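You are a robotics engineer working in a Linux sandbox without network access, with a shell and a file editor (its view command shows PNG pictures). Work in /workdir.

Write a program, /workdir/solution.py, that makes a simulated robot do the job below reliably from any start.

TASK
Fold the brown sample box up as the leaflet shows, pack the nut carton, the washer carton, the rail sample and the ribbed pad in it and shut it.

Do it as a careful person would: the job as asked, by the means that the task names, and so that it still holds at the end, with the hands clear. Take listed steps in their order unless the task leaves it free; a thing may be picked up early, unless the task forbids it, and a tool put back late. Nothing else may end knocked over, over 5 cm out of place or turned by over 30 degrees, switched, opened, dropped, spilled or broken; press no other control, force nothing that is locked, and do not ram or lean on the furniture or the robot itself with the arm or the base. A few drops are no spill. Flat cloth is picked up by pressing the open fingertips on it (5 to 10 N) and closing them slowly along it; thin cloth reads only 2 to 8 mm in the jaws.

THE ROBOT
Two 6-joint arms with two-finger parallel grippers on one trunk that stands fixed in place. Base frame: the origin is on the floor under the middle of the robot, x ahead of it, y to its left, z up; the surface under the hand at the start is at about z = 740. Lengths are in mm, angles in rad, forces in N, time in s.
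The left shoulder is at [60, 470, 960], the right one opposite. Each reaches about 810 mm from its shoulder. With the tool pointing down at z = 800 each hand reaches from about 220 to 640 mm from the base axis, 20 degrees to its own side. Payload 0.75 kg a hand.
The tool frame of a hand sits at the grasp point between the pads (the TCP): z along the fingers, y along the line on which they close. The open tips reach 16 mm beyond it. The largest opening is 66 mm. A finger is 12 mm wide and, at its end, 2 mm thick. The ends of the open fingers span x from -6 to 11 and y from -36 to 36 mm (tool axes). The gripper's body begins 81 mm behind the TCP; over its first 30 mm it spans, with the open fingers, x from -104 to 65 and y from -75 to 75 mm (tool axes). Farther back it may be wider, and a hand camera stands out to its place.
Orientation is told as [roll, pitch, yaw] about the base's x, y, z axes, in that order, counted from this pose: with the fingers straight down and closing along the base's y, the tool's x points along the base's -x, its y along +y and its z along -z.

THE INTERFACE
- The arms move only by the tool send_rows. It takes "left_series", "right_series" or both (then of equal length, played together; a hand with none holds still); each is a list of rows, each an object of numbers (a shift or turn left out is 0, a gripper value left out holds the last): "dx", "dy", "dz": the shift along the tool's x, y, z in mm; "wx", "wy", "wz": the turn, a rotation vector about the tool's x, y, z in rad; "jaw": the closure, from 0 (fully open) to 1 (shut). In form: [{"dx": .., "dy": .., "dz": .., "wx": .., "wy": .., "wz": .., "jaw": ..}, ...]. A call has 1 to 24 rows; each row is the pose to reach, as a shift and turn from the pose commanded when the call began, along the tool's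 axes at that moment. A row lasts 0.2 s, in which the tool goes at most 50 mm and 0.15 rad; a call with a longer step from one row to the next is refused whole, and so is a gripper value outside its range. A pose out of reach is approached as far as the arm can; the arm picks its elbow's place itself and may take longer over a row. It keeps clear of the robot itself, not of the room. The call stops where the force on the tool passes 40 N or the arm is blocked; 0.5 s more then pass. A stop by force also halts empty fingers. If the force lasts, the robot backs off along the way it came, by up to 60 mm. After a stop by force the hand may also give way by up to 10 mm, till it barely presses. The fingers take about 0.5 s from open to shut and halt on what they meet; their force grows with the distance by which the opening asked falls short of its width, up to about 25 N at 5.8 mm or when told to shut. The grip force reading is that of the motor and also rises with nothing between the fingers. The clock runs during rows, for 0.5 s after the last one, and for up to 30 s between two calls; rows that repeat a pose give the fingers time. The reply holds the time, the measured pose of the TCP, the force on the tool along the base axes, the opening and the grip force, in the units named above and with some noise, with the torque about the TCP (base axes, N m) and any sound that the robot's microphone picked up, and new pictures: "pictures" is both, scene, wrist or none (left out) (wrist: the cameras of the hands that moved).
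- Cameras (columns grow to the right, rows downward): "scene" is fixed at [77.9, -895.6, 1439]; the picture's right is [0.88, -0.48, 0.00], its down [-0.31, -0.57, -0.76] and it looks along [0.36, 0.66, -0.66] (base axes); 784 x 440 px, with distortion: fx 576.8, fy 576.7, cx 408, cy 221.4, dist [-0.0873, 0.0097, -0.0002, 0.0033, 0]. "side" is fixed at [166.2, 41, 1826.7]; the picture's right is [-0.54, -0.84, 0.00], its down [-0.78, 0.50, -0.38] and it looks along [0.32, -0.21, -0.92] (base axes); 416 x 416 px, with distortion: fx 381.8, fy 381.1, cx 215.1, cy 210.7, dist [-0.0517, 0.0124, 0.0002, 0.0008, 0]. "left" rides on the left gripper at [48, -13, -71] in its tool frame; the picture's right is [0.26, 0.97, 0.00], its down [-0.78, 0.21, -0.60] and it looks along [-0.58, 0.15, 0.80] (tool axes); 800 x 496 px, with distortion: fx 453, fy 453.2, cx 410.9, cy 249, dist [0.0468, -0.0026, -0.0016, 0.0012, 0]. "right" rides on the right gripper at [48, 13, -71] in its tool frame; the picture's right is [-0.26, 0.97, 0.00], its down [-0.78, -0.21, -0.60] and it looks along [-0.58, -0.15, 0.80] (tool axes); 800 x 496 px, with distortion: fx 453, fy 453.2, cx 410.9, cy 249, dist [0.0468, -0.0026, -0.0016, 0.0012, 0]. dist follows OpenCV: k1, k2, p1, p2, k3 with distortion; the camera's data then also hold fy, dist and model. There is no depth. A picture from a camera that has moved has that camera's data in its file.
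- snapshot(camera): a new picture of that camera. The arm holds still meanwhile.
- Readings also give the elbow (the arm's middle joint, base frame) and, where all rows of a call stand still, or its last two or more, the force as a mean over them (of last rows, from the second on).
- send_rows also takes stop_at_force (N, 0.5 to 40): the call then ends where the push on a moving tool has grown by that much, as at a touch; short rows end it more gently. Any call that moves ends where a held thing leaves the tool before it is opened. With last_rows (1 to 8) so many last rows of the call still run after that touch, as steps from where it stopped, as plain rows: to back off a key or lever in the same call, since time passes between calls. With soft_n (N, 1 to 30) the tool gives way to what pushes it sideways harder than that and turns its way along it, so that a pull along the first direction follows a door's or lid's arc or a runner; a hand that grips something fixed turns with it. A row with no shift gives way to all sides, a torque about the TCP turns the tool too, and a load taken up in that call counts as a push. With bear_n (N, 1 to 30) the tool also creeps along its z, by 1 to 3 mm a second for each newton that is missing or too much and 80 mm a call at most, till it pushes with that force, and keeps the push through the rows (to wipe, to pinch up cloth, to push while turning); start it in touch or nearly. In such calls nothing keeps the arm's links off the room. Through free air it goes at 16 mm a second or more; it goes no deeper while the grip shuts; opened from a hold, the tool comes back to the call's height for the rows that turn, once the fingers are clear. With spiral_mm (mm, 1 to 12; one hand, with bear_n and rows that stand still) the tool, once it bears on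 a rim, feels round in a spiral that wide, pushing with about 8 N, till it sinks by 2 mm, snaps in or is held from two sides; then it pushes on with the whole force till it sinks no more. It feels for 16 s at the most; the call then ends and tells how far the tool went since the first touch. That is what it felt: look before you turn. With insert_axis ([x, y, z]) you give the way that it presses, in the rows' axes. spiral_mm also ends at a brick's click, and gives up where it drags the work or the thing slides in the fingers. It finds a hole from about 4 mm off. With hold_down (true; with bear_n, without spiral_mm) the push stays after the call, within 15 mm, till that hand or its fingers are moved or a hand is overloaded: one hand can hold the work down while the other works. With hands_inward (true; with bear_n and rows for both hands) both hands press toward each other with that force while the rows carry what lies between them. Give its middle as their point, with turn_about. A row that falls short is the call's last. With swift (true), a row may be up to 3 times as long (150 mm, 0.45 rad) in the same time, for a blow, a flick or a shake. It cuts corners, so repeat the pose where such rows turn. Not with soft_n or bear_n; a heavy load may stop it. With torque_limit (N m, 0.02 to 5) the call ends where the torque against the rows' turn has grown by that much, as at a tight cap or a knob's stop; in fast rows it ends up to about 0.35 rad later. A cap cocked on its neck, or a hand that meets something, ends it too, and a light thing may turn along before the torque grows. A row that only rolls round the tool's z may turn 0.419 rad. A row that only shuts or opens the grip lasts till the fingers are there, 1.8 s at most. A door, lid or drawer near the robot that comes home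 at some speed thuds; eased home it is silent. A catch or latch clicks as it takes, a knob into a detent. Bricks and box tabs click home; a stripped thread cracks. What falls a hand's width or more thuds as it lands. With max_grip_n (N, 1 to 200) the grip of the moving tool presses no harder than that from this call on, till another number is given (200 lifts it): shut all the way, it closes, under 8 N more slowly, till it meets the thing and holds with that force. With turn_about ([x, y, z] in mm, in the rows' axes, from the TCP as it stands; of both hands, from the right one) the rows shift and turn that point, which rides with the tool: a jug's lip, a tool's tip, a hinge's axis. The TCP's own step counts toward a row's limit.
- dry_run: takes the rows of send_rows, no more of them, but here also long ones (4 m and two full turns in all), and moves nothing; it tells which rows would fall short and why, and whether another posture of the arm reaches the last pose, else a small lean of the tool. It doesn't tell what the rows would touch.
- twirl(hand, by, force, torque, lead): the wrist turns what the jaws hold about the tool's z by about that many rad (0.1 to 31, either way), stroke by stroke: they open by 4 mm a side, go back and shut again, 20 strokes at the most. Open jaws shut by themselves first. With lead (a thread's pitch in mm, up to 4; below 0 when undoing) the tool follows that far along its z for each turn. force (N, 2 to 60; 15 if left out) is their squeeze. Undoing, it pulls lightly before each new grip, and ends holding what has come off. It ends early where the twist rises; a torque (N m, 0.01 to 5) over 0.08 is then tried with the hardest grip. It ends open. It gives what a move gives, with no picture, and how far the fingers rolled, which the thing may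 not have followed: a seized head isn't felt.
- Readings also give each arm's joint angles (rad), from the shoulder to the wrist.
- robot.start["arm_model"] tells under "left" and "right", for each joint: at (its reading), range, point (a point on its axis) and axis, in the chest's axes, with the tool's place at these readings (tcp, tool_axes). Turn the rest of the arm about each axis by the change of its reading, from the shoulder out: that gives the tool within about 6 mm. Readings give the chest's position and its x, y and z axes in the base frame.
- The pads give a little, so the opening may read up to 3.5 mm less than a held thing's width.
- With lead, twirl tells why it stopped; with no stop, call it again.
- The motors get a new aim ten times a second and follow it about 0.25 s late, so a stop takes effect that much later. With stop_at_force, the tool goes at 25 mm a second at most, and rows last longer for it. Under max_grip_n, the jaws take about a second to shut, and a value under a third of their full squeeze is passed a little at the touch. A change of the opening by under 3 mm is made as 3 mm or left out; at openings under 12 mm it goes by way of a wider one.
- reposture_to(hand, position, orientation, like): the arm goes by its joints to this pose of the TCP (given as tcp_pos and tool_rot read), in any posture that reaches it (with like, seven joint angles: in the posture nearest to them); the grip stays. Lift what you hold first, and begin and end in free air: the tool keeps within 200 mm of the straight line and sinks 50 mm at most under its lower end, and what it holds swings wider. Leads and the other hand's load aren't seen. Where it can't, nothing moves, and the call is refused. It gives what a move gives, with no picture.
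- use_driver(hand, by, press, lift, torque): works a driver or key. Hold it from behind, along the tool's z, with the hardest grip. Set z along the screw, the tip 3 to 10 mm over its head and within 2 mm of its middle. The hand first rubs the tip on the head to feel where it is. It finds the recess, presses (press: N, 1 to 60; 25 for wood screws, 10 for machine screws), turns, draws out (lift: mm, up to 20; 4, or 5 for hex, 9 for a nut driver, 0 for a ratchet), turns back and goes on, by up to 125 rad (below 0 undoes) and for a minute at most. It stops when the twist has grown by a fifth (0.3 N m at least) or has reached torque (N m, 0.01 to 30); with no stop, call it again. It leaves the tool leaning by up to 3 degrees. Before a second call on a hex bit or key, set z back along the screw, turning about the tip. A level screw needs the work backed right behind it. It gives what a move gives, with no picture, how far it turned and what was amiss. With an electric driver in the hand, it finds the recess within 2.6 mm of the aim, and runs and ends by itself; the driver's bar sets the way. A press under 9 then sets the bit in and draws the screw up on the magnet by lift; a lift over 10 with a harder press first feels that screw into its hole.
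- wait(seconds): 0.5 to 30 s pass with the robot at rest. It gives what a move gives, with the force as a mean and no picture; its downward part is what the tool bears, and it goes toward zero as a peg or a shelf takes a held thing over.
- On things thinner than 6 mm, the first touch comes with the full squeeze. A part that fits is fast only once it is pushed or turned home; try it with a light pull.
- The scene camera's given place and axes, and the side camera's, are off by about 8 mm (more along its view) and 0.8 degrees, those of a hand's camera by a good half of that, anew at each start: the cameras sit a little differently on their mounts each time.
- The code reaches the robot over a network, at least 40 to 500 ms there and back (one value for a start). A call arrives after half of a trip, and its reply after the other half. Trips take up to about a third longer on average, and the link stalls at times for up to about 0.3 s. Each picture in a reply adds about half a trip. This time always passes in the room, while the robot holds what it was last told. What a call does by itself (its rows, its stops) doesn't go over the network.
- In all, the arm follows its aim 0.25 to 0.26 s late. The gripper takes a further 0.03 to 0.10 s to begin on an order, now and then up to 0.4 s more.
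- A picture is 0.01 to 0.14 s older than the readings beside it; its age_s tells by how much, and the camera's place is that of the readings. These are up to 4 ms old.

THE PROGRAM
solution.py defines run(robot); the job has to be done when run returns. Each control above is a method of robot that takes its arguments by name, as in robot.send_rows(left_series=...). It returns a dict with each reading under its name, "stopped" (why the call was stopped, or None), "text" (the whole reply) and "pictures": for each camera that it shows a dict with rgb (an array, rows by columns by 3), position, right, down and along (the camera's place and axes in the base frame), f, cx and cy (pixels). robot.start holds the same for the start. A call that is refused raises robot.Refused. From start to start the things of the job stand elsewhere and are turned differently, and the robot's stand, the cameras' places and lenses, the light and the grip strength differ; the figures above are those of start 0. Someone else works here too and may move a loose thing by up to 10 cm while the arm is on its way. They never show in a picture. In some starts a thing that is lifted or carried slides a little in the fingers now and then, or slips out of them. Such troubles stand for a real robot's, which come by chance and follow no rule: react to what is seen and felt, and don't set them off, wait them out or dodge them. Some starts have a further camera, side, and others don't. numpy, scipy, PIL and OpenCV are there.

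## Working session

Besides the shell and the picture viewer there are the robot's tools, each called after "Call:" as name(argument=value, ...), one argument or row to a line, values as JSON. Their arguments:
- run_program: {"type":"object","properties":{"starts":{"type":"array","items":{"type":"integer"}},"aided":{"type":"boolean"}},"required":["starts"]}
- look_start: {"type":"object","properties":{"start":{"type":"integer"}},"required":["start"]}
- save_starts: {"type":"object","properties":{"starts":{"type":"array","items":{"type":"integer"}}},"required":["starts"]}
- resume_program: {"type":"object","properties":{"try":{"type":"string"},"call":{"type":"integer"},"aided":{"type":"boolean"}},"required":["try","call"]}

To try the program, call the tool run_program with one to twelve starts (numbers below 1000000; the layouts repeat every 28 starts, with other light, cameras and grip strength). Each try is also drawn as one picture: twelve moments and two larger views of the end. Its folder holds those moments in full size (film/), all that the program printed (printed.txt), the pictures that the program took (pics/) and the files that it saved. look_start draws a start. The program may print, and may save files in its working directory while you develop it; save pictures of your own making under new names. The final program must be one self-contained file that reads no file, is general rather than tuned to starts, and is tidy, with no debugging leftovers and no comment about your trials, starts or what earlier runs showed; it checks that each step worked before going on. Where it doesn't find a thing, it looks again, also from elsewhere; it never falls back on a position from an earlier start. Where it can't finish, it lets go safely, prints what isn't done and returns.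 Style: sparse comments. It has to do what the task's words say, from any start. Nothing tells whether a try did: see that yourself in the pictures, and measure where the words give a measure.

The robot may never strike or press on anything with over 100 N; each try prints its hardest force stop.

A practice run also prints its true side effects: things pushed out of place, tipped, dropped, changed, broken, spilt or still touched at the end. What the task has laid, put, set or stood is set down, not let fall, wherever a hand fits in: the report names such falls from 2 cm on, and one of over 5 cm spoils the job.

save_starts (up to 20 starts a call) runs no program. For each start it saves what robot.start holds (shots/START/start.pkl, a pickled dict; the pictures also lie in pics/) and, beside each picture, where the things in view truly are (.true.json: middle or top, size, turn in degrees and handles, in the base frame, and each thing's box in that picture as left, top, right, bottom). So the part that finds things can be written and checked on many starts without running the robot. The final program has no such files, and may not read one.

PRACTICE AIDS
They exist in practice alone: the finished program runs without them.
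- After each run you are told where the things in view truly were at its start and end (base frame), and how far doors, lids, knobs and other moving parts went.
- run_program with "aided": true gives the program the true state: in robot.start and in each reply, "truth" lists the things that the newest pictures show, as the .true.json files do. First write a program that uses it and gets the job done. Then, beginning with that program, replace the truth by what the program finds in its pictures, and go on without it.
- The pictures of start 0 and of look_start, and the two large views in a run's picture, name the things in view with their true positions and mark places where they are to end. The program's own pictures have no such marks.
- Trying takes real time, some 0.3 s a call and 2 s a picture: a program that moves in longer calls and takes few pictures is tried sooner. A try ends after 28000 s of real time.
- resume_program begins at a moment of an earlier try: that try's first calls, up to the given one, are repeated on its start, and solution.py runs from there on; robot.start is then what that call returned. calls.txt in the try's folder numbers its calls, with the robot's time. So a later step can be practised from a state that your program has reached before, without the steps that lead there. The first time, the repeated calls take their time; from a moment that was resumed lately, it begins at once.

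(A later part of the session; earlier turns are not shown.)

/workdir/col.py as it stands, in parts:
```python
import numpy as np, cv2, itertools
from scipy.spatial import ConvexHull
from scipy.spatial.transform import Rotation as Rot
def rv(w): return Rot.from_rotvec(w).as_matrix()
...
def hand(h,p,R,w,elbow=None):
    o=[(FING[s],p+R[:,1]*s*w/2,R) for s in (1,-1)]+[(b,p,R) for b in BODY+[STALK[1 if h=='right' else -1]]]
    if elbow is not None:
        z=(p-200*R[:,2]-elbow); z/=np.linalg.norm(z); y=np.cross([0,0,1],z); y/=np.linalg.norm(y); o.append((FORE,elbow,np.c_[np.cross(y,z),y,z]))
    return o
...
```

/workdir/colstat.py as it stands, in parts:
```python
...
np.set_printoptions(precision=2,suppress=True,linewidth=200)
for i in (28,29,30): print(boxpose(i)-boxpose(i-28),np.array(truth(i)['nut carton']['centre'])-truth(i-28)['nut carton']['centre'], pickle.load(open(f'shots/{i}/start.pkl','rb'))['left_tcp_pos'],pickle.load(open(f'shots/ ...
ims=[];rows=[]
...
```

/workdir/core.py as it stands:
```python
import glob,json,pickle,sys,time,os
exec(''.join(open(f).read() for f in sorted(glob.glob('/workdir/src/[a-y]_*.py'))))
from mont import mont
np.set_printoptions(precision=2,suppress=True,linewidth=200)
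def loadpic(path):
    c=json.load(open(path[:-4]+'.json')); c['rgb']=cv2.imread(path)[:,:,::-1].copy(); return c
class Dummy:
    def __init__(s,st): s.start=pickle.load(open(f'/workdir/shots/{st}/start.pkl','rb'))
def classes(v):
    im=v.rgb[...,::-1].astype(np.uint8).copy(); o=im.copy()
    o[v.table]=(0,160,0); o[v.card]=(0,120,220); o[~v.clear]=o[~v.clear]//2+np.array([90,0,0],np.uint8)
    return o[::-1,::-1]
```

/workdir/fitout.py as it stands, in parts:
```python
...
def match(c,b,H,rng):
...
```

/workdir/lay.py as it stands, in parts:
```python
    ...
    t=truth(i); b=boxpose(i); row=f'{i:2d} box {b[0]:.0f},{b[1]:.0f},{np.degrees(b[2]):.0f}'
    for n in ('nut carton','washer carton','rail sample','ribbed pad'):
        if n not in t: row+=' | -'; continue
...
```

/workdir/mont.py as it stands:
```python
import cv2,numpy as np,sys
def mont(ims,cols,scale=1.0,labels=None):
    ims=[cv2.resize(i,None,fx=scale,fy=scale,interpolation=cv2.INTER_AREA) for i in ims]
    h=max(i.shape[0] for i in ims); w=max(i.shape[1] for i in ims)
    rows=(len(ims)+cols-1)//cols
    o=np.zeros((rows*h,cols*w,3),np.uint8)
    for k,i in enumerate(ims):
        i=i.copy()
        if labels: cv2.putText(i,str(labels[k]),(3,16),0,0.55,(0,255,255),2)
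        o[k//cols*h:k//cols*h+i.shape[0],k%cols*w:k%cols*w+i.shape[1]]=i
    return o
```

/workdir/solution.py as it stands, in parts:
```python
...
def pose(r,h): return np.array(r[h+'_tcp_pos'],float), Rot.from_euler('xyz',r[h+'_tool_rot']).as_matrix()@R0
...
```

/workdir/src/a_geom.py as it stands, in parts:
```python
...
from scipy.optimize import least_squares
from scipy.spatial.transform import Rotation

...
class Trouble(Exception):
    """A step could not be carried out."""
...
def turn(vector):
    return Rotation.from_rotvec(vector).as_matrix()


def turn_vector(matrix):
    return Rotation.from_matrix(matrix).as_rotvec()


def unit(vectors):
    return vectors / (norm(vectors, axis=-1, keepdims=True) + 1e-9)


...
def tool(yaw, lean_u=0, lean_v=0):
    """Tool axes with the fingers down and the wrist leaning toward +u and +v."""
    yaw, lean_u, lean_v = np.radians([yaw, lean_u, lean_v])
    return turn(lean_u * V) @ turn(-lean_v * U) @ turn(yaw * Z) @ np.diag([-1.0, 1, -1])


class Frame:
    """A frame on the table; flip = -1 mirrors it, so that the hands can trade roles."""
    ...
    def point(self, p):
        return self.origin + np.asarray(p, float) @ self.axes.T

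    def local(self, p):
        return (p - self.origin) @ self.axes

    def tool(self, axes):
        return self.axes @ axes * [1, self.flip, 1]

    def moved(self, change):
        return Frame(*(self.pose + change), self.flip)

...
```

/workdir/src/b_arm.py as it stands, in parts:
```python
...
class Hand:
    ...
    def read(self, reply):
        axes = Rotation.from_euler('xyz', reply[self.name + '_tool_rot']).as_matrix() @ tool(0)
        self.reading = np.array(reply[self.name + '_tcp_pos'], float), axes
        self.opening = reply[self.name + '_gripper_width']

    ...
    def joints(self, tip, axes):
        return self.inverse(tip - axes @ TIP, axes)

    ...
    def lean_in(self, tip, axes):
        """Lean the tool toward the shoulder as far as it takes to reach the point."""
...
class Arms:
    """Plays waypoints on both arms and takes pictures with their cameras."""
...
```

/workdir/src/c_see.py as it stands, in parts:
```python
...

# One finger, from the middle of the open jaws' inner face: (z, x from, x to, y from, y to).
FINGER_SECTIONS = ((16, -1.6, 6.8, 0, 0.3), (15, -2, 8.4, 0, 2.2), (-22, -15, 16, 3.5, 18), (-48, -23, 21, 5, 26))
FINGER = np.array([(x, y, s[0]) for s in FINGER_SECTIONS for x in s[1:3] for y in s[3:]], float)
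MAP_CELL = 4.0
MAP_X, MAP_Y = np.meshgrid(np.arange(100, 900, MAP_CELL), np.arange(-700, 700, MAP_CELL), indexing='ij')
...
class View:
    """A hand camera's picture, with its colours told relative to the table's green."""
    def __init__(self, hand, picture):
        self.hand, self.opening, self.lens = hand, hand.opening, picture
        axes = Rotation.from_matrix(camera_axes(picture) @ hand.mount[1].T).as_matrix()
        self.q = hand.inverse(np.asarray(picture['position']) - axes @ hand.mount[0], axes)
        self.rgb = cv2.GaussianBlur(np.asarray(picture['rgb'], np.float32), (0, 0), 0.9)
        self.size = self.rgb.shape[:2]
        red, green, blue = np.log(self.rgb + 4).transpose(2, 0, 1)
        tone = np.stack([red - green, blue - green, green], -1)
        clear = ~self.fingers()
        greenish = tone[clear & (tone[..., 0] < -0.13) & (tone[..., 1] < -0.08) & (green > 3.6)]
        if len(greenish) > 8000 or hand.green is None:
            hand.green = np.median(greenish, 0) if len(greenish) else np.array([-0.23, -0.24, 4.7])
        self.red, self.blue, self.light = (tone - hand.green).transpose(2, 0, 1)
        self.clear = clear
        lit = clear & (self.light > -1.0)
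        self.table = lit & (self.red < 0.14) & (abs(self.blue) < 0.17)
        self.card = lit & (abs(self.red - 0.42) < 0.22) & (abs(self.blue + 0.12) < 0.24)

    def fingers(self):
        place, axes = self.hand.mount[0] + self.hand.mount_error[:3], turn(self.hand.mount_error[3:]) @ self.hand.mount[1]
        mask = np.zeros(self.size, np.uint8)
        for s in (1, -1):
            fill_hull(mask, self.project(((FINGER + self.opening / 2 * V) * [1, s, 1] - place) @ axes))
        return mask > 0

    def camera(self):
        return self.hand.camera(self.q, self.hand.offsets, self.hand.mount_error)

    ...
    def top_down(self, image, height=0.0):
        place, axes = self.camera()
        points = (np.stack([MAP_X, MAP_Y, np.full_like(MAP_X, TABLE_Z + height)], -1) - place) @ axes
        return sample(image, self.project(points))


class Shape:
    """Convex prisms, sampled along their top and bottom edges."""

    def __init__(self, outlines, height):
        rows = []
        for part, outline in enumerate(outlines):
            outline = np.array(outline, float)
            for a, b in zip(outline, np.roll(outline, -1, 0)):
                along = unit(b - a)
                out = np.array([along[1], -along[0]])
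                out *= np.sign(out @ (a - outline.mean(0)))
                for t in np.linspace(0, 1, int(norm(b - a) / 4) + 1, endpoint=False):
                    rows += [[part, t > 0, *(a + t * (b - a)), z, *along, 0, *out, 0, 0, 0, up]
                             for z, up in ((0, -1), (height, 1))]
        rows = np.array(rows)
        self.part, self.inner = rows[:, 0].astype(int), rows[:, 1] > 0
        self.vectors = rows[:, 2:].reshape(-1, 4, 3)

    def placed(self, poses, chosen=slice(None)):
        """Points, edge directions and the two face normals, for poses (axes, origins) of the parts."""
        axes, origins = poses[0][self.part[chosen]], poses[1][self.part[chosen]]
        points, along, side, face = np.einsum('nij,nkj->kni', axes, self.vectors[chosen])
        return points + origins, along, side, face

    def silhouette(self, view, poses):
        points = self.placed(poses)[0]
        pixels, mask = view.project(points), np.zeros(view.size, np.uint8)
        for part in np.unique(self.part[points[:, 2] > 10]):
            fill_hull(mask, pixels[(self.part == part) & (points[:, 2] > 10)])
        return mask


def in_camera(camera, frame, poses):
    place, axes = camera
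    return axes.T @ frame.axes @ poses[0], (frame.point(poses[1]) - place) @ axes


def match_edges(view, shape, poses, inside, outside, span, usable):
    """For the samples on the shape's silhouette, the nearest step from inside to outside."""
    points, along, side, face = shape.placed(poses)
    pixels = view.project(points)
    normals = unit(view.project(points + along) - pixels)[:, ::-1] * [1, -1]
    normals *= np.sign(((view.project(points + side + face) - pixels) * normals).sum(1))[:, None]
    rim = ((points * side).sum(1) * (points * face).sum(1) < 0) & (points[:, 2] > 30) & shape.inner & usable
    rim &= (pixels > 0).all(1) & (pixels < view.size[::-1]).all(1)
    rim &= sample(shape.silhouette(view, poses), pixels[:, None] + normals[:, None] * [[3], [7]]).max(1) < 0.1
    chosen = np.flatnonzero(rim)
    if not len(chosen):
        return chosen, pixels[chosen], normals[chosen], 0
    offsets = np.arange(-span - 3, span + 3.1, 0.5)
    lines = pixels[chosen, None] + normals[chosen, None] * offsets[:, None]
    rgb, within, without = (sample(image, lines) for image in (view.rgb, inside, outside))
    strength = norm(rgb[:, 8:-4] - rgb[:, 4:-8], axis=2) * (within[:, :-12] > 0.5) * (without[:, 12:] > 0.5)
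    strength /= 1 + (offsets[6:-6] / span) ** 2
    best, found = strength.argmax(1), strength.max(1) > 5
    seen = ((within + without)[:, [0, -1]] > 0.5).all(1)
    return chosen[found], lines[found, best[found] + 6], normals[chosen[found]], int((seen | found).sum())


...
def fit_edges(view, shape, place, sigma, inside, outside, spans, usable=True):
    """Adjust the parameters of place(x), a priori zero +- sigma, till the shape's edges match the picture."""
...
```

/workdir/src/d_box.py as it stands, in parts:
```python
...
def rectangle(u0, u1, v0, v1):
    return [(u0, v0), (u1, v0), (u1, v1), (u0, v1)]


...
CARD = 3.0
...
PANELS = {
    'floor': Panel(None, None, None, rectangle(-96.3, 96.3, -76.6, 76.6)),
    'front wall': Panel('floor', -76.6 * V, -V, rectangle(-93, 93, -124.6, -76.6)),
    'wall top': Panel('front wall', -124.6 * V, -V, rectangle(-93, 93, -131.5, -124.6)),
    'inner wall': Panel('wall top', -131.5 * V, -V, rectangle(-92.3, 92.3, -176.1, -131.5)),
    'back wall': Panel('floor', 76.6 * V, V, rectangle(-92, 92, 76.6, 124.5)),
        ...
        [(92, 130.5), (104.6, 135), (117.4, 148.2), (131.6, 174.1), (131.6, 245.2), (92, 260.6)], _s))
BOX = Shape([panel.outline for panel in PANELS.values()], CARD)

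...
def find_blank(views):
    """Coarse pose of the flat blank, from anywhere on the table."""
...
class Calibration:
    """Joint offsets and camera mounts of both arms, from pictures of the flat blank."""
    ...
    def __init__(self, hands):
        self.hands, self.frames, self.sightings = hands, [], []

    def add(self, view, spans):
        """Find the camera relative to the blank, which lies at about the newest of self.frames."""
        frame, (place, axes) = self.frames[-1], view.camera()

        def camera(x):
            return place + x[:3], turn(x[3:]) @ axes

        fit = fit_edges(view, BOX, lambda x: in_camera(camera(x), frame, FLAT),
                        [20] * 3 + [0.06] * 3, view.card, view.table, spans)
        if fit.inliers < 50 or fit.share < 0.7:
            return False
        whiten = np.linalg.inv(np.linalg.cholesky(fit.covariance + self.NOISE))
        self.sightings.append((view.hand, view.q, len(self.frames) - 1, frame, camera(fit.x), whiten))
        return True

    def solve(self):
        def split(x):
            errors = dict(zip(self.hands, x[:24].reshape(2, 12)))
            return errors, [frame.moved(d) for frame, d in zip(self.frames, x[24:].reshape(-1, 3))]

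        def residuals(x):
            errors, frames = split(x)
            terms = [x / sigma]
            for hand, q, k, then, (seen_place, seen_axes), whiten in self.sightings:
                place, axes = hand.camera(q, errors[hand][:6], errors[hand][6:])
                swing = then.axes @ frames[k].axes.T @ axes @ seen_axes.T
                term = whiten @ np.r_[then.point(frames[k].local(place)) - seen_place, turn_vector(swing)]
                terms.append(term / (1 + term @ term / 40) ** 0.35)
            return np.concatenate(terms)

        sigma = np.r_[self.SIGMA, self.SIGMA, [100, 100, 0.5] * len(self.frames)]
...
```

View /workdir/v/m.png

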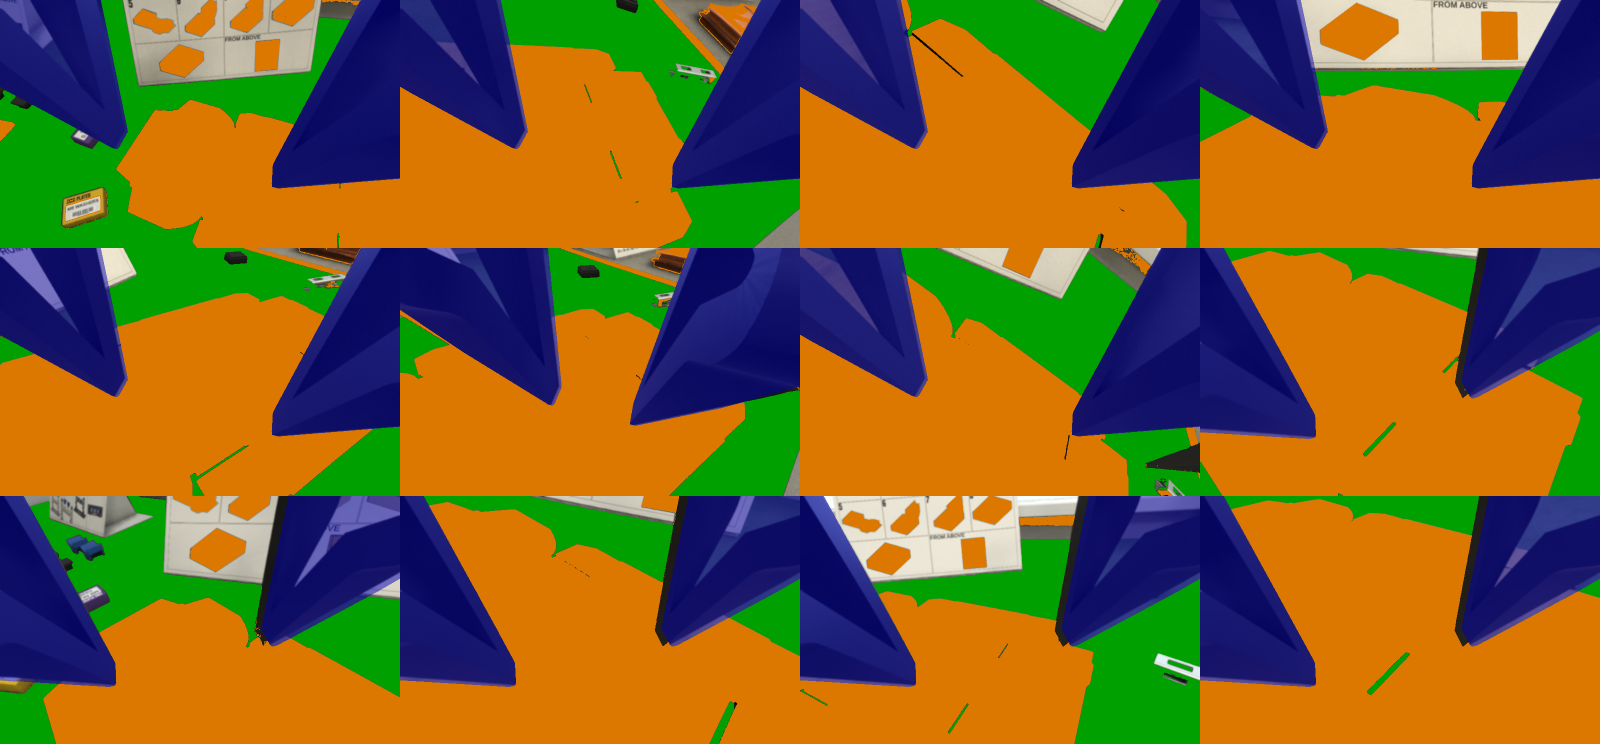

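```bash
cd /workdir && python3 - <<'E'
import re
p='src/c_see.py'; s=open(p).read()
a=s.index('# One finger'); b=s.index('MAP_CELL')
s=s[:a]+s[b:]
a=s.index('class Shape:'); b=s.index('    def placed')
s=s[:a]+'''class Shape:
    """Convex parts, given by their corners and sampled along their edges."""

    def __init__(self, parts):
        rows = []
        for part, corners in enumerate(parts):
            hull = ConvexHull(corners)
            for (face, k), other in np.ndenumerate(hull.neighbors):
                first, second = hull.equations[[face, other], :3]
                if face < other and first @ second < 0.9999:
                    a, b = hull.points[np.delete(hull.simplices[face], k)]
                    rows += [[part, 0 < t < 1, *(a + t * (b - a)), *unit(b - a), *first, *second]
                             for t in np.linspace(0, 1, int(norm(b - a) / 4) + 2)]
        rows = np.array(rows)
        self.part, self.inner = rows[:, 0].astype(int), rows[:, 1] > 0
        self.vectors = rows[:, 2:].reshape(-1, 4, 3)

'''+s[b:]
s=s.replace("""        points, along, side, face = np.einsum('nij,nkj->kni', axes, self.vectors[chosen])
        return points + origins, along, side, face""","""        points, along, first, second = np.einsum('nij,nkj->kni', axes, self.vectors[chosen])
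        return points + origins, along, first, second""")
s=s.replace("points, along, side, face = shape.placed(poses)","points, along, first, second = shape.placed(poses)").replace("points + side + face","points + first + second").replace("(points * side).sum(1) * (points * face).sum(1)","(points * first).sum(1) * (points * second).sum(1)")
s=s.replace("""def in_camera(""","""def prism(outline, height):
    return [(u, v, z) for u, v in outline for z in (0, height)]


FINGER = np.array([(-1.63, -0.09, 15.85), (6.82, 0.08, 16.24), (8.4, 2.24, 15), (-1.6, 2.2, 15),
                   (-25.1, 6.2, -51), (21.3, 28.8, -48.2), (21, 7, -48), (-25, 28, -51)])
FINGERS = Shape([FINGER, FINGER * [1, -1, 1]])


def in_camera(""")
a=s.index('    def fingers(self)'); b=s.index('    def camera(self)')
s=s[:a]+'''    def fingers(self, mount_error):
        place, axes = self.hand.mount[0] + mount_error[:3], turn(mount_error[3:]) @ self.hand.mount[1]
        return np.array([axes.T] * 2), (np.outer([0.5, -0.5], self.opening * V) - place) @ axes

'''+s[b:]
s=s.replace("clear = ~self.fingers()","clear = FINGERS.silhouette(self, self.fingers(hand.mount_error)) == 0")
open(p,'w').write(s)
p='src/a_geom.py'; s=open(p).read(); s=s.replace("from scipy.spatial.transform","from scipy.spatial import ConvexHull\nfrom scipy.spatial.transform"); open(p,'w').write(s)
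p='src/d_box.py'; s=open(p).read(); s=s.replace("BOX = Shape([panel.outline for panel in PANELS.values()], CARD)","BOX = Shape([prism(panel.outline, CARD) for panel in PANELS.values()])"); open(p,'w').write(s)
E
cat > t2.py <<'E'
from core import *
for st in (22,24):
    d=f'runs/004_start{st}'; log=pickle.load(open(d+'/log.pkl','rb')); A=Arms(Dummy(st))
    for h in A.hands:
        fs=sorted(glob.glob(d+f'/pics/*_{h.name}.png')); L=[l for l in log if h.name in l['pictures']]
        for f,l in list(zip(fs,L))[:16:4]:
            h.read(l); v=View(h,loadpic(f)); dark=(v.light<-.3)&(v.blue>.1)|(v.light<-.8); out=(v.light>-.8)&(abs(v.blue+.05)<.2)
            r=fit_edges(v,FINGERS,v.fingers,Calibration.SIGMA[6:],dark,out,(35,20,10,5,3)); print(st,h.name,r.x[:3],np.degrees(r.x[3:]),r.inliers,round(r.share,2),np.sqrt(np.diag(r.covariance))[:3],h.opening)
E
python3 t2.py
cat > cover.py <<'E'
from core import *
A=Arms(Dummy(0)); 
def cov(h,at,ax):
    R=Frame(flip=h.side).tool(ax); p=Frame(flip=h.side).point(at); R=h.lean_in(p,R); q=h.joints(p,R)
    pic=dict(Dummy(0).start['pictures'][h.name]); c,a=h.camera(q,np.zeros(6),np.zeros(6)); pic.update(position=c,right=a[:,0],down=a[:,1],along=a[:,2])
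    v=View(h,pic); m=v.top_down(v.clear)>.5
    P=np.stack([MAP_X,MAP_Y,0*MAP_X+740],-1)-c; steep=-P[...,2]/norm(P,axis=-1)>.6
    print(at,q); return m&steep
poses=eval(sys.argv[1]); ims=[]; tot=0
for at,ax in poses:
    m=cov(A.right,at,tool(*ax)); tot=tot+m; ims.append(m*200)
ims.append(np.minimum(tot*70,255)); ims.append(np.minimum((tot+tot[:,::-1])*70,255)); o=[]
for m in ims:
    m=cv2.cvtColor(m.astype(np.uint8),cv2.COLOR_GRAY2BGR); cv2.rectangle(m,(int(150/4),int(130/4)),(int(1200/4),int(690/4)),(0,0,255)); o.append(m[::-1,::-1])
cv2.imwrite('v/m.png',mont(o,4,1))
E
python3 cover.py "[((400,-330,300),(0,0,0)),((470,-130,300),(0,0,0)),((450,-230,280),(90,0,-15)),((520,-330,300),(-90,0,0)),((430,-150,260),(-80,-10,-15)),((380,-180,240),(-150,-25,-10))]"
```

```text
22 left [-1.9   3.39 -0.68] [-0.01 -0.06 -0.2 ] 40 0.85 [0.35 0.54 0.44] 65.9
22 left [-1.98  3.41 -1.1 ] [ 0.01 -0.13 -0.18] 38 0.72 [0.34 0.59 0.55] 65.9
22 left [-1.92  3.38 -0.63] [ 0.01 -0.08 -0.22] 36 0.73 [0.36 0.58 0.48] 65.9
22 left [-2.1   3.58 -0.86] [ 0.07 -0.06 -0.18] 25 0.68 [0.39 0.7  0.63] 65.9
22 right [ 2.83 -3.26  0.28] [ 0.04 -0.05  0.04] 46 0.98 [0.33 0.52 0.45] 65.9
22 right [ 2.8  -3.21  0.34] [ 0.07 -0.05  0.04] 51 0.98 [0.3  0.49 0.42] 65.9
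22 right [ 2.8  -3.35  0.61] [ 0.04  0.03 -0.03] 33 0.63 [0.35 0.6  0.51] 65.9
22 right [ 2.77 -3.22  0.34] [ 0.05 -0.02  0.05] 46 1.0 [0.33 0.58 0.42] 65.9
24 left [-0.8  -0.72  1.4 ] [-0.01  0.05 -0.09] 41 0.95 [0.37 0.54 0.46] 66.0
24 left [-0.9  -0.89  1.71] [-0.11  0.03 -0.15] 42 0.81 [0.31 0.49 0.48] 66.0
24 left [-0.86 -0.82  1.6 ] [-0.07  0.03 -0.12] 47 0.92 [0.31 0.49 0.43] 66.0
24 left [-0.84 -0.69  1.49] [ 0.03  0.06 -0.12] 44 1.0 [0.34 0.56 0.44] 66.0
24 right [ 3.26 -0.97 -6.16] [0.01 0.09 0.01] 41 0.93 [0.38 0.65 0.5 ] 66.0
24 right [ 3.24 -1.05 -6.01] [0.   0.05 0.  ] 56 1.0 [0.31 0.5  0.44] 66.0
24 right [ 4.37 -1.15  0.47] [-0.05  0.04  0.08] 28 0.56 [0.39 0.68 0.76] 66.0
24 right [ 3.23 -0.93 -6.15] [0.01 0.09 0.04] 48 0.92 [0.34 0.58 0.45] 66.0
(400, -330, 300) [0.39 0.04 1.54 0.   1.57 0.39]
(470, -130, 300) [ 0.69  0.59  0.71 -0.    1.71  0.69]
(450, -230, 280) [ 0.45  0.25  1.34  0.24  1.44 -1.14]
(520, -330, 300) [0.29 0.45 0.94 0.   1.75 1.86]
(430, -150, 260) [0.66 0.23 1.45 0.11 1.16 2.01]
(380, -180, 240) [ 0.83 -0.02  1.9  -0.26  0.85 -2.74]
```

View /workdir/v/m.png

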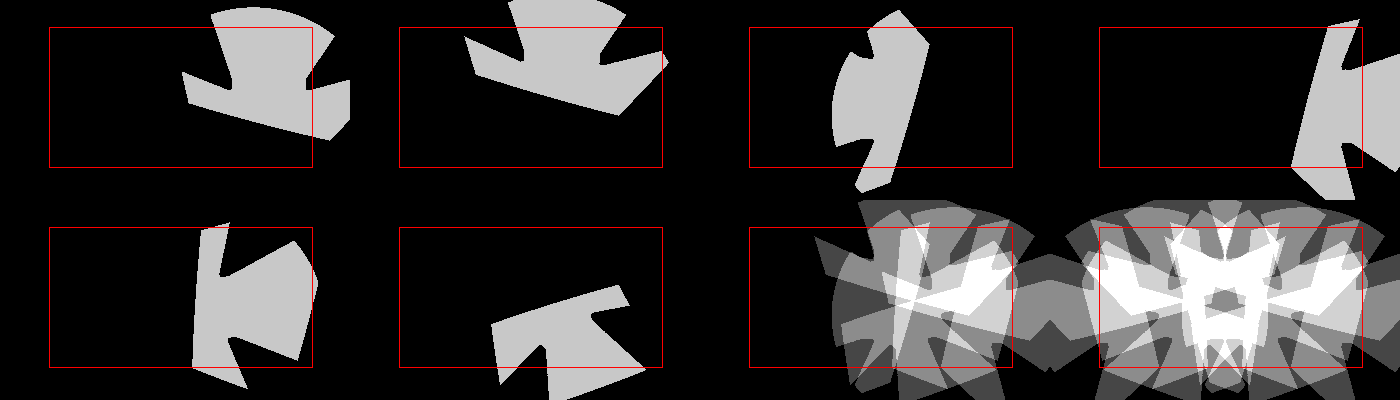

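```bash
cd /workdir && python3 - <<'E'
p='src/d_box.py'; s=open(p).read()
s=s.replace("""        self.hands, self.frames, self.sightings = hands, [], []
""","""        self.hands, self.frames, self.sightings, self.mounts = hands, [], [], []

    def add_fingers(self, view):
        dark = (view.light < -0.8) | (view.light < -0.3) & (view.blue > 0.1)
        ground = (view.light > -0.8) & (abs(view.blue + 0.05) < 0.2)
        fit = fit_edges(view, FINGERS, view.fingers, self.SIGMA[6:], dark, ground, (35, 20, 10, 5, 3))
        if fit.inliers >= 35 and fit.share >= 0.8:
            self.mounts.append((view.hand, fit.x, np.linalg.inv(np.linalg.cholesky(fit.covariance + 4 * self.NOISE))))
""")
s=s.replace("def add(self, view, spans):","def add_blank(self, view, spans):")
s=s.replace("""            terms = [x / sigma]
""","""            terms = [whiten @ (errors[hand][6:] - seen) for hand, seen, whiten in self.mounts]
""")
s=s.replace("""                term = whiten @ np.r_[then.point(frames[k].local(place)) - seen_place, turn_vector(swing)]
                terms.append(term / (1 + term @ term / 40) ** 0.35)
            return np.concatenate(terms)
""","""                terms.append(whiten @ np.r_[then.point(frames[k].local(place)) - seen_place, turn_vector(swing)])
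            return np.concatenate([x / sigma] + [term / (1 + term @ term / 40) ** 0.35 for term in terms])
""")
open(p,'w').write(s)
E
cat > src/f_job.py <<'E'
# ---------------------------------------------------------------- the job

# Where both arms reach every crease, for a lid that points to the left.
WORK_POSE = (402.0, -45.0, np.radians(-8))
# For the right hand; the left one mirrors them.
SURVEY = (((300, -330, 300), (0, 10, 0)), ((440, -350, 300), (0, 0, 0)), ((330, -130, 290), (0, 5, -10)),
          ((400, -260, 280), (90, 0, -10)), ((430, -140, 280), (-90, 0, -20)), ((450, -220, 250), (-145, -25, -10)))
# Close views of the blank at its working place, in the box frame.
FORE_VIEWS = (((40, -130, 150), (90, 0, 10)), ((40, -20, 110), (90, 8, -25)), ((-60, -130, 130), (0, 0, -15)),
              ((0, -40, 140), (-90, 0, -25)))
AFT_VIEWS = (((0, 260, 160), (-90, 0, 10)), ((40, 170, 130), (90, 0, 30)), ((-60, 220, 130), (0, 0, 25)),
             ((-40, 170, 140), (75, -8, 10)))


class Job:
    def __init__(self, robot):
        self.arms = Arms(robot)
        self.calibration = Calibration(self.arms.hands)
        self.box = self.fore = self.aft = None
        self.angles = {}
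        self.free = np.zeros(MAP_X.shape, bool)

    def move(self, paths, **options):
        self.arms.move(self.box, paths, **options)

    # ------------------------------------------------------------ finding and placing the blank

    def survey(self, shift=(0, 0, 0)):
        views = []
        for at, leans in SURVEY:
            paths = {hand: [Way(np.add(at, shift) * [1, hand.side, 1], Frame(flip=hand.side).tool(tool(*leans)), OPEN)]
                     for hand in self.arms.hands}
            self.arms.move(TABLE, paths, step=40, hold=1)
            views += [self.arms.view(hand) for hand in self.arms.hands]
        return views

    def calibrate(self, views):
        """Refine the calibration, and the pose of the blank, which lies at about self.box."""
        calibration, known = self.calibration, len(self.calibration.sightings)
        calibration.frames.append(self.box)
        for spans in ((60, 40, 25, 12, 6, 4), (24, 12, 6, 3), (8, 4, 3)):
            del calibration.sightings[known:]
            good = {view.hand for view in views if calibration.add_blank(view, spans)}
            self.box = calibration.solve()
        return len(good) == 2

    def find_box(self):
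        views = []
        for shift in ((0, 0, 0), (40, -30, 30), (-30, -10, 40)):
            views += self.survey(shift)
            try:
                self.box = find_blank(views)
            except Trouble:
                continue
            for view in views[-2 * len(SURVEY):]:
                self.calibration.add_fingers(view)
            if self.calibrate(views):
                hands = self.arms.right, self.arms.left
                self.fore, self.aft = hands[::self.box.flip]
                self.free = sum(view.top_down(view.table) > 0.9 for view in views) > 0
                return views
        raise Trouble('the flat box was not found')

    def work_frame(self):
        x, y, yaw = WORK_POSE
        return Frame(x, y * self.box.flip, yaw * self.box.flip, self.box.flip)

    def slide_frames(self):
        gap = self.box.gap(self.work_frame())
        return [self.box.moved(t * gap) for t in np.linspace(0, 1, 9)]

    def drag(self):
        """Slide the blank to the working place under the fingertips of both hands."""
        frames, press = self.slide_frames(), 6.0
        edge = max(MAP_X[self.free.sum(1) > 60].min() + 45, 285)
        spots = {self.fore: [(u, v) for v in (-152, -100, -55, 0) for u in (0, 55, -55)],
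                 self.aft: [(u, v) for v in (245, 220, 195, 165) for u in (0, 40, 70, -60)]}
        down, slide, up = {}, {}, {}
        for hand, sign in ((self.fore, -1), (self.aft, 1)):
            axes = tool(-90 * sign, 0, 15 * sign)
            spot = max(((u, v, CARD) for u, v in spots[hand]),
                       key=lambda p: min(frames[0].point(p)[0], frames[-1].point(p)[0], edge))
            track = np.array([TABLE.local(frame.point(spot)) for frame in frames])
            pulls = 0.35 * press * unit(np.gradient(track, axis=0)) - press * Z
            down[hand] = [Way(np.add(spot, 70 * Z), axes, 20, NO_FORCE, 0), Way(np.add(spot, 10 * Z))]
            slide[hand] = [Way(track[0]), Way(force=-press * Z)]
            slide[hand] += [Way(p, frame.tool(axes), force=pull) for p, frame, pull in zip(track, frames, pulls)]
            up[hand] = [Way(force=-press * Z), Way(force=NO_FORCE), Way(track[-1] + 15 * Z)]
        self.move(down)
        self.arms.move(TABLE, {hand: ways[:2] for hand, ways in slide.items()}, step=4, hold=1)
        longest = max(norm(ways[-1].at - ways[0].at) for ways in slide.values())
        for hand, ways in slide.items():
            slide[hand] = ways[2:]
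        self.arms.move(TABLE, slide, step=40, hold=2)
        self.arms.move(TABLE, up, step=8)
        self.box = frames[-1]

    def look_over_blank(self, count):
        views = []
        for (fore_at, fore_leans), (aft_at, aft_leans) in zip(FORE_VIEWS[:count], AFT_VIEWS):
            self.move({self.fore: [Way(fore_at, tool(*fore_leans), OPEN)],
                       self.aft: [Way(aft_at, tool(*aft_leans), OPEN)]}, hold=1)
            views += [self.arms.view(hand) for hand in self.arms.hands]
        return views


E
cat > src/z_dev.py <<'E'
# ================================================================ DEV
import pickle, sys, traceback, time
np.set_printoptions(precision=1, suppress=True, linewidth=200)
LOG = open('out.txt', 'w')
def say(*a): print(*a, file=LOG, flush=True)
NAMES = {'left side': ('side', -1), 'right side': ('side', 1), 'left front ear': ('front ear', -1), 'right front ear': ('front ear', 1),
         'left back ear': ('back ear', -1), 'right back ear': ('back ear', 1), 'left lid wing': ('wing', -1), 'right lid wing': ('wing', 1), 'lid flap': 'flap'}
def caller():
    out = []
    for f in traceback.extract_stack():
        if f.name not in ('move', 'send', 'call', 'caller', 'view', 'run', 'wait', '<module>', '<listcomp>', 'experiment', 'spy_view', 'wrapper') and f.filename == caller.__code__.co_filename: out.append(f'{f.name}:{f.lineno}')
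    return out[-1] if out else '-'
class Spy:
    def __init__(s, robot): s.robot = robot; s.start = robot.start; s.log = []; s.ang = {}; s.things = {}; s.job = None; s.views = []; s.t = 0; s.note(robot.start)
    def note(s, r):
        t = r.get('truth'); o = []
        for x in (t['things'] if isinstance(t, dict) else t or []):
            n = x['name'][17:]; old = s.things.get(x['name']); s.things[x['name']] = x
            if 'now' in x:
                if abs(x['now'] - s.ang.get(n, 0)) > 1.5: o.append(f"{n}={x['now']:.0f}"); s.ang[n] = x['now']
            elif x['name'] in ('brown sample box', 'nut carton', 'washer carton', 'rail sample', 'ribbed pad', 'leaflet'):
                k = f"{x['name'].split()[-1 if x['name'][0] == 'b' else 0]} {[int(c) for c in x['centre']]} {x.get('yaw', 0):.0f}/{x.get('tilt')}"
                if k != s.ang.get(x['name']): o.append(k); s.ang[x['name']] = k
        if o: say('      truth', ', '.join(o))
    def __getattr__(s, name):
        def call(**k):
            r = getattr(s.robot, name)(**k); s.t = r.get('time_s', s.t)
            d = {a: b for a, b in r.items() if a != 'pictures'}; d['call'] = name; d['pictures'] = {c: {a: b for a, b in p.items() if a != 'rgb'} for c, p in r.get('pictures', {}).items()}
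            if s.job: d['sent'] = {h.name: h.sent for h in s.job.arms.hands}; d['slack'] = {h.name: h.slack for h in s.job.arms.hands}
            s.log.append(d)
            for l in r['text'].split('\n'):
                if l and not re.match(r'(stop|time_s|left_|right_|chest |taken|\w+ joints allow)', l): say('   !', l[:200])
            if r.get('stopped'): say('   STOP', r['stopped'][:100])
            s.note(r); return r
        return call
def spy_on(robot):
    spy = Spy(robot); move, view = Arms.move, Arms.view
    def wrapper(arms, frame, paths, **k):
        try: move(arms, frame, paths, **k)
        finally:
            o = []
            for h in paths:
                p, R = h.tip(); o.append(f"{h.name[0]} {frame.local(h.aim[0] + h.aim[1][:, 1] * h.finger * h.width / 2).round()} lag {(p - h.aim[0]) @ frame.axes} w{h.opening}")
                if spy.log: spy.log[-1].setdefault('qerr', {})[h.name] = (h.joints(p, R) - h.joints(*h.aim), h.joints(*h.aim), h.slack, h.force, h.trim)
            say(f'#{len(spy.log)} {caller()} t={spy.t}', ' | '.join(o))
    def spy_view(arms, hand):
        v = view(arms, hand); j = spy.job; v.n = len(spy.log)
        spy.views.append(dict(n=v.n, hand=hand.name, opening=hand.opening, offsets=hand.offsets, mount_error=hand.mount_error, green=hand.green, box=j.box and (*j.box.pose, j.box.flip), angles=dict(j.angles), things=dict(spy.things), by=caller()))
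        return v
    Arms.move, Arms.view = wrapper, spy_view
    return spy
def report(job):
    say('CAL box', job.box.pose[:2], np.degrees(job.box.pose[2]).round(1), job.box.flip, 'sightings', len(job.calibration.sightings), 'mounts', len(job.calibration.mounts))
    for h in job.arms.hands: say('   ', h.name, h.offsets.round(3).tolist(), h.mount_error[:3], np.degrees(h.mount_error[3:]))
def run(robot):
    spy = spy_on(robot); job = spy.job = Job(spy)
    try: experiment(job, spy)
    except Exception: say(traceback.format_exc())
    finally: pickle.dump(dict(log=spy.log, views=spy.views, final={h.name: (h.offsets, h.mount_error) for h in job.arms.hands}), open('log.pkl', 'wb'))
E
cat > src/zz_exp.py <<'E'
def experiment(job, spy):
    job.find_box(); report(job)
    for n in ('nut carton', 'washer carton', 'rail sample', 'ribbed pad'):
        if n not in spy.things: continue
        t = spy.things[n]; c = np.array([*t['centre'][:2], 0]); h = job.arms.left if c[1] > 0 else job.arms.right
        d = unit((c - h.shoulder) * [1, 1, 0]); R = turn(np.arctan2(d[1], d[0]) * Z) @ tool(0, -20 if norm((c - h.shoulder)[:2]) > 450 else 5)
        job.arms.move(TABLE, {h: [Way(c - 100 * R[:, 2] + 30 * R[:, 0] + 20 * Z, R)]}, hold=1); job.arms.view(h)
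        job.arms.move(TABLE, {h: [Way(c - 40 * R[:, 2] + 10 * Z, R)]}, hold=1); job.arms.view(h)
        job.arms.move(TABLE, {h: [Way(c - 150 * R[:, 2], R)]})
    for k in range(2):
        job.drag()
        views = job.look_over_blank(4 if k == 0 else 2)
        job.box = find_blank(views); say(job.calibrate(views)); report(job)
E
cat > build.sh <<'E'
cat /workdir/src/[a-y]_*.py /workdir/src/z_dev.py /workdir/src/zz_exp.py > /workdir/solution.py; python3 -m py_compile /workdir/solution.py
E
cat > out.sh <<'E'
for d in $(ls -d /workdir/runs/* | tail -${1:-1}); do echo "== $d"; grep -v -E "${2:-^XXX}" $d/out.txt | cut -c1-${3:-220}; done
E
sh build.sh
```

```text
(no output)
```

Call:
run_program(
  starts=[23,29],
  aided=true,
)

```text
start 23: the program ran to its end; ended at 18 s after 16 calls; force stops 0; side effects: none; picture: runs/044_start23/film.png
truly, at the start (base frame, mm): brown sample box middle [427.0, 13.0, 741.0], turned 36.0 degrees; nut carton middle [413.0, 371.0, 749.0], turned 47.0 degrees; brown sample box inside top [426.0, 15.0, 743.0], turned 36.0 degrees; washer carton middle [578.0, 340.0, 749.0], turned -107.0 degrees; rail sample middle [678.0, -265.0, 750.0], turned -133.0 degrees; ribbed pad middle [521.0, -248.0, 749.0], turned 2.0 degrees; brown sample box right lid wing middle [399.0, 239.0, 741.0], turned to 0.0 degrees (shut 90.0, open 0.0); brown sample box left side middle [329.0, -58.0, 741.0], turned to 0.0 degrees (shut 90.0, open 0.0); brown sample box right back ear middle [466.0, 165.0, 741.0], turned to 0.0 degrees (shut 90.0, open 0.0); brown sample box left front ear middle [390.0, -140.0, 741.0], turned to -0.0 degrees (shut 90.0, open 0.0); brown sample box lid middle [312.0, 172.0, 741.0], turned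 to 0.0 degrees (shut 90.0, open 0.0); brown sample box left back ear middle [271.0, 24.0, 741.0], turned to 0.0 degrees (shut 90.0, open 0.0); brown sample box front wall middle [486.0, -68.0, 741.0], turned to -0.0 degrees (shut 90.0, open 0.0); brown sample box back wall middle [368.0, 95.0, 741.0], turned to -0.0 degrees (shut 90.0, open 0.0); brown sample box lid flap middle [258.0, 246.0, 741.0], turned to 0.0 degrees (shut 90.0, open 0.0); brown sample box wall top middle [502.0, -90.0, 741.0], turned to -0.0 degrees (shut 90.0, open 0.0)
truly, at the end (base frame, mm): brown sample box middle [427.0, 13.0, 741.0], turned 36.0 degrees; nut carton middle [413.0, 371.0, 749.0], turned 47.0 degrees; brown sample box inside top [426.0, 15.0, 743.0], turned 36.0 degrees; washer carton middle [578.0, 340.0, 749.0], turned -107.0 degrees; rail sample middle [678.0, -265.0, 750.0], turned -133.0 degrees; ribbed pad middle [521.0, -248.0, 749.0], turned 2.0 degrees; brown sample box left front ear middle [390.0, -140.0, 741.0], turned to -0.0 degrees (shut 90.0, open 0.0); brown sample box right back ear middle [466.0, 165.0, 741.0], turned to 0.0 degrees (shut 90.0, open 0.0); brown sample box wall top middle [502.0, -90.0, 741.0], turned to -0.0 degrees (shut 90.0, open 0.0); brown sample box inner wall middle [518.0, -112.0, 741.0], turned to -0.0 degrees (shut 90.0, open 0.0); brown sample box front wall middle [486.0, -68.0, 741.0], turned to -0.0 degrees (shut 90.0, open 0.0); brown sample box back wall middle [368.0, 95.0, 741.0], turned to -0.0 degrees (shut 90.0, open 0.0); brown sample box right lid wing middle [399.0, 239.0, 741.0], turned to 0.0 degrees (shut 90.0, open 0.0); brown sample box right side middle [525.0, 84.0, 741.0], turned to 0.0 degrees (shut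 90.0, open 0.0); brown sample box lid middle [312.0, 172.0, 741.0], turned to 0.0 degrees (shut 90.0, open 0.0); brown sample box left side middle [329.0, -58.0, 741.0], turned to 0.0 degrees (shut 90.0, open 0.0)
truly, parts that move: brown sample box right lid wing turns from 90 (shut) to 0 (open) degrees: 0 at the start, 0 to 0 on the way, 0 at the end; brown sample box left side turns from 90 (shut) to 0 (open) degrees: 0 at the start, 0 to 0 on the way, 0 at the end; brown sample box right back ear turns from 90 (shut) to 0 (open) degrees: 0 at the start, 0 to 0 on the way, 0 at the end; brown sample box left front ear turns from 90 (shut) to 0 (open) degrees: -0 at the start, -0 to -0 on the way, -0 at the end; brown sample box lid turns from 90 (shut) to 0 (open) degrees: 0 at the start, 0 to 0 on the way, 0 at the end; brown sample box left back ear turns from 90 (shut) to 0 (open) degrees: 0 at the start, 0 to 0 on the way, 0 at the end; brown sample box front wall turns from 90 (shut) to 0 (open) degrees: -0 at the start, -0 to -0 on the way, -0 at the end; brown sample box back wall turns from 90 (shut) to 0 (open) degrees: -0 at the start, -0 to -0 on the way, -0 at the end

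start 29: the program ran to its end; ended at 19 s after 16 calls; force stops 0; side effects: none; picture: runs/044_start29/film.png
truly, at the start (base frame, mm): brown sample box middle [460.0, -121.0, 741.0], turned 16.0 degrees; nut carton middle [544.0, 323.0, 749.0], turned 15.0 degrees; brown sample box inside top [459.0, -120.0, 743.0], turned 16.0 degrees; washer carton middle [658.0, 238.0, 749.0], turned 27.0 degrees; rail sample middle [714.0, -398.0, 750.0], turned 98.0 degrees; ribbed pad middle [451.0, -405.0, 749.0], turned 95.0 degrees; brown sample box left front ear middle [373.0, -254.0, 741.0], turned to -0.0 degrees (shut 90.0, open 0.0); brown sample box left side middle [344.0, -155.0, 741.0], turned to 0.0 degrees (shut 90.0, open 0.0); brown sample box lid middle [405.0, 67.0, 741.0], turned to 0.0 degrees (shut 90.0, open 0.0); brown sample box left lid wing middle [298.0, 39.0, 741.0], turned to 0.0 degrees (shut 90.0, open 0.0); brown sample box lid flap middle [379.0, 154.0, 741.0], turned to 0.0 degrees (shut 90.0, open 0.0); brown sample box front wall middle [488.0, -218.0, 741.0], turned to -0.0 degrees (shut 90.0, open 0.0); brown sample box wall top middle [496.0, -244.0, 741.0], turned to -0.0 degrees (shut 90.0, open 0.0); brown sample box inner wall middle [504.0, -270.0, 741.0], turned to 0.0 degrees (shut 90.0, open 0.0); brown sample box left back ear middle [316.0, -59.0, 741.0], turned to 0.0 degrees (shut 90.0, open 0.0); brown sample box back wall middle [431.0, -25.0, 741.0], turned to -0.0 degrees (shut 90.0, open 0.0)
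truly, at the end (base frame, mm): brown sample box middle [460.0, -121.0, 741.0], turned 16.0 degrees; nut carton middle [544.0, 323.0, 749.0], turned 15.0 degrees; brown sample box inside top [459.0, -120.0, 743.0], turned 16.0 degrees; washer carton middle [658.0, 238.0, 749.0], turned 27.0 degrees; rail sample middle [714.0, -398.0, 750.0], turned 98.0 degrees; ribbed pad middle [451.0, -405.0, 749.0], turned 95.0 degrees; brown sample box lid flap middle [379.0, 154.0, 741.0], turned to 0.0 degrees (shut 90.0, open 0.0); brown sample box front wall middle [488.0, -218.0, 741.0], turned to -0.0 degrees (shut 90.0, open 0.0); brown sample box left side middle [344.0, -155.0, 741.0], turned to 0.0 degrees (shut 90.0, open 0.0); brown sample box lid middle [405.0, 67.0, 741.0], turned to 0.0 degrees (shut 90.0, open 0.0); brown sample box right lid wing middle [510.0, 101.0, 741.0], turned to 0.0 degrees (shut 90.0, open 0.0); brown sample box wall top middle [496.0, -244.0, 741.0], turned to -0.0 degrees (shut 90.0, open 0.0); brown sample box left front ear middle [373.0, -254.0, 741.0], turned to -0.0 degrees (shut 90.0, open 0.0); brown sample box back wall middle [431.0, -25.0, 741.0], turned to -0.0 degrees (shut 90.0, open 0.0); brown sample box inner wall middle [504.0, -270.0, 741.0], turned to 0.0 degrees (shut 90.0, open 0.0); brown sample box left back ear middle [316.0, -59.0, 741.0], turned to 0.0 degrees (shut 90.0, open 0.0)
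truly, parts that move: brown sample box left front ear turns from 90 (shut) to 0 (open) degrees: -0 at the start, -0 to -0 on the way, -0 at the end; brown sample box left side turns from 90 (shut) to 0 (open) degrees: 0 at the start, 0 to 0 on the way, 0 at the end; brown sample box lid turns from 90 (shut) to 0 (open) degrees: 0 at the start, 0 to 0 on the way, 0 at the end; brown sample box left lid wing turns from 90 (shut) to 0 (open) degrees: 0 at the start, 0 to 0 on the way, 0 at the end; brown sample box lid flap turns from 90 (shut) to 0 (open) degrees: 0 at the start, 0 to 0 on the way, 0 at the end; brown sample box front wall turns from 90 (shut) to 0 (open) degrees: -0 at the start, -0 to -0 on the way, -0 at the end; brown sample box wall top turns from 90 (shut) to 0 (open) degrees: -0 at the start, -0 to -0 on the way, -0 at the end; brown sample box inner wall turns from 90 (shut) to 0 (open) degrees: 0 at the start, 0 to 0 on the way, 0 at the end
```

```bash
cd /workdir && sh out.sh 2 "truth" 200; ls runs/044_start23/pics | head -4
```

```text
== /workdir/runs/044_start23
#1 survey:618 t=2.2 l [300. 330. 301.] lag [-1.9  0.2  3.6] w66.1 | r [ 300. -330.  301.] lag [ 0.2 -0.4  2.6] w66.1
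#4 survey:618 t=4.2 l [440. 350. 300.] lag [-2. -0. -2.] w66.1 | r [ 440. -350.  300.] lag [ 0.2 -0.  -1.2] w66.1
#7 survey:618 t=6.6 l [330. 130. 291.] lag [-2.2 -0.3 -2.6] w66.1 | r [ 330. -130.  291.] lag [ 1.9 -1.2 -0.3] w66.1
#10 survey:618 t=10.8 l [400. 260. 281.] lag [-0.7  0.7  3. ] w66.1 | r [ 400. -260.  281.] lag [-0.8 -0.9  1.8] w66.1
#14 survey:618 t=18.1 l [430. 140. 281.] lag [ 0.3  1.1 -1.4] w66.1 | r [ 430. -140.  281.] lag [ 0.4 -0.4 -1.3] w66.1
#16 survey:618 t=18.1 l [430. 140. 281.] lag [ 0.3  1.1 -1.4] w66.1 | r [ 430. -140.  281.] lag [ 0.4 -0.4 -1.3] w66.1
Traceback (most recent call last):
  File "solution.py", line 748, in run
    try: experiment(job, spy)
         ~~~~~~~~~~^^^^^^^^^^
  File "solution.py", line 752, in experiment
    job.find_box(); report(job)
    ~~~~~~~~~~~~^^
  File "solution.py", line 635, in find_box
    views += self.survey(shift)
             ~~~~~~~~~~~^^^^^^^
  File "solution.py", line 618, in survey
    self.arms.move(TABLE, paths, step=40, hold=1)
    ~~~~~~~~~~~~~~^^^^^^^^^^^^^^^^^^^^^^^^^^^^^^^
  File "solution.py", line 730, in wrapper
    try: move(arms, frame, paths, **k)
         ~~~~^^^^^^^^^^^^^^^^^^^^^^^^^
  File "solution.py", line 236, in move
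    rows = {hand: hand.plan(frame, ways, step, twist) for hand, ways in paths.items()}
                  ~~~~~~~~~^^^^^^^^^^^^^^^^^^^^^^^^^^
  File "solution.py", line 203, in plan
    raise Trouble(f'the {self.name} arm would pass a joint limit')
<run_path>.Trouble: the left arm would pass a joint limit

== /workdir/runs/044_start29
#1 survey:618 t=2.2 l [300. 330. 301.] lag [-1.1  1.8  1.5] w65.9 | r [ 300. -330.  301.] lag [-1.8 -1.2  2.8] w65.9
#4 survey:618 t=4.2 l [440. 350. 300.] lag [-0.4  0.4 -1.9] w65.9 | r [ 440. -350.  300.] lag [-1.5  0.  -1.2] w65.9
#7 survey:618 t=6.8 l [330. 130. 291.] lag [-1.6  1.6 -0.4] w65.9 | r [ 330. -130.  291.] lag [-2.5  2.1 -3.6] w65.9
#10 survey:618 t=11.2 l [400. 260. 281.] lag [-0.3  1.7  2.5] w65.9 | r [ 400. -260.  281.] lag [ 0.7 -0.3  3. ] w65.9
#14 survey:618 t=18.6 l [430. 140. 281.] lag [ 1.6  1.5 -0.1] w65.9 | r [ 430. -140.  281.] lag [ 1.5 -0.3 -3.2] w65.9
#16 survey:618 t=18.6 l [430. 140. 281.] lag [ 1.6  1.5 -0.1] w65.9 | r [ 430. -140.  281.] lag [ 1.5 -0.3 -3.2] w65.9
Traceback (most recent call last):
  File "solution.py", line 748, in run
    try: experiment(job, spy)
         ~~~~~~~~~~^^^^^^^^^^
  File "solution.py", line 752, in experiment
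    job.find_box(); report(job)
    ~~~~~~~~~~~~^^
  File "solution.py", line 635, in find_box
    views += self.survey(shift)
             ~~~~~~~~~~~^^^^^^^
  File "solution.py", line 618, in survey
    self.arms.move(TABLE, paths, step=40, hold=1)
    ~~~~~~~~~~~~~~^^^^^^^^^^^^^^^^^^^^^^^^^^^^^^^
  File "solution.py", line 730, in wrapper
    try: move(arms, frame, paths, **k)
         ~~~~^^^^^^^^^^^^^^^^^^^^^^^^^
  File "solution.py", line 236, in move
    rows = {hand: hand.plan(frame, ways, step, twist) for hand, ways in paths.items()}
                  ~~~~~~~~~^^^^^^^^^^^^^^^^^^^^^^^^^^
  File "solution.py", line 203, in plan
    raise Trouble(f'the {self.name} arm would pass a joint limit')
<run_path>.Trouble: the left arm would pass a joint limit

000_left.json
000_left.png
000_right.json
000_right.png
```

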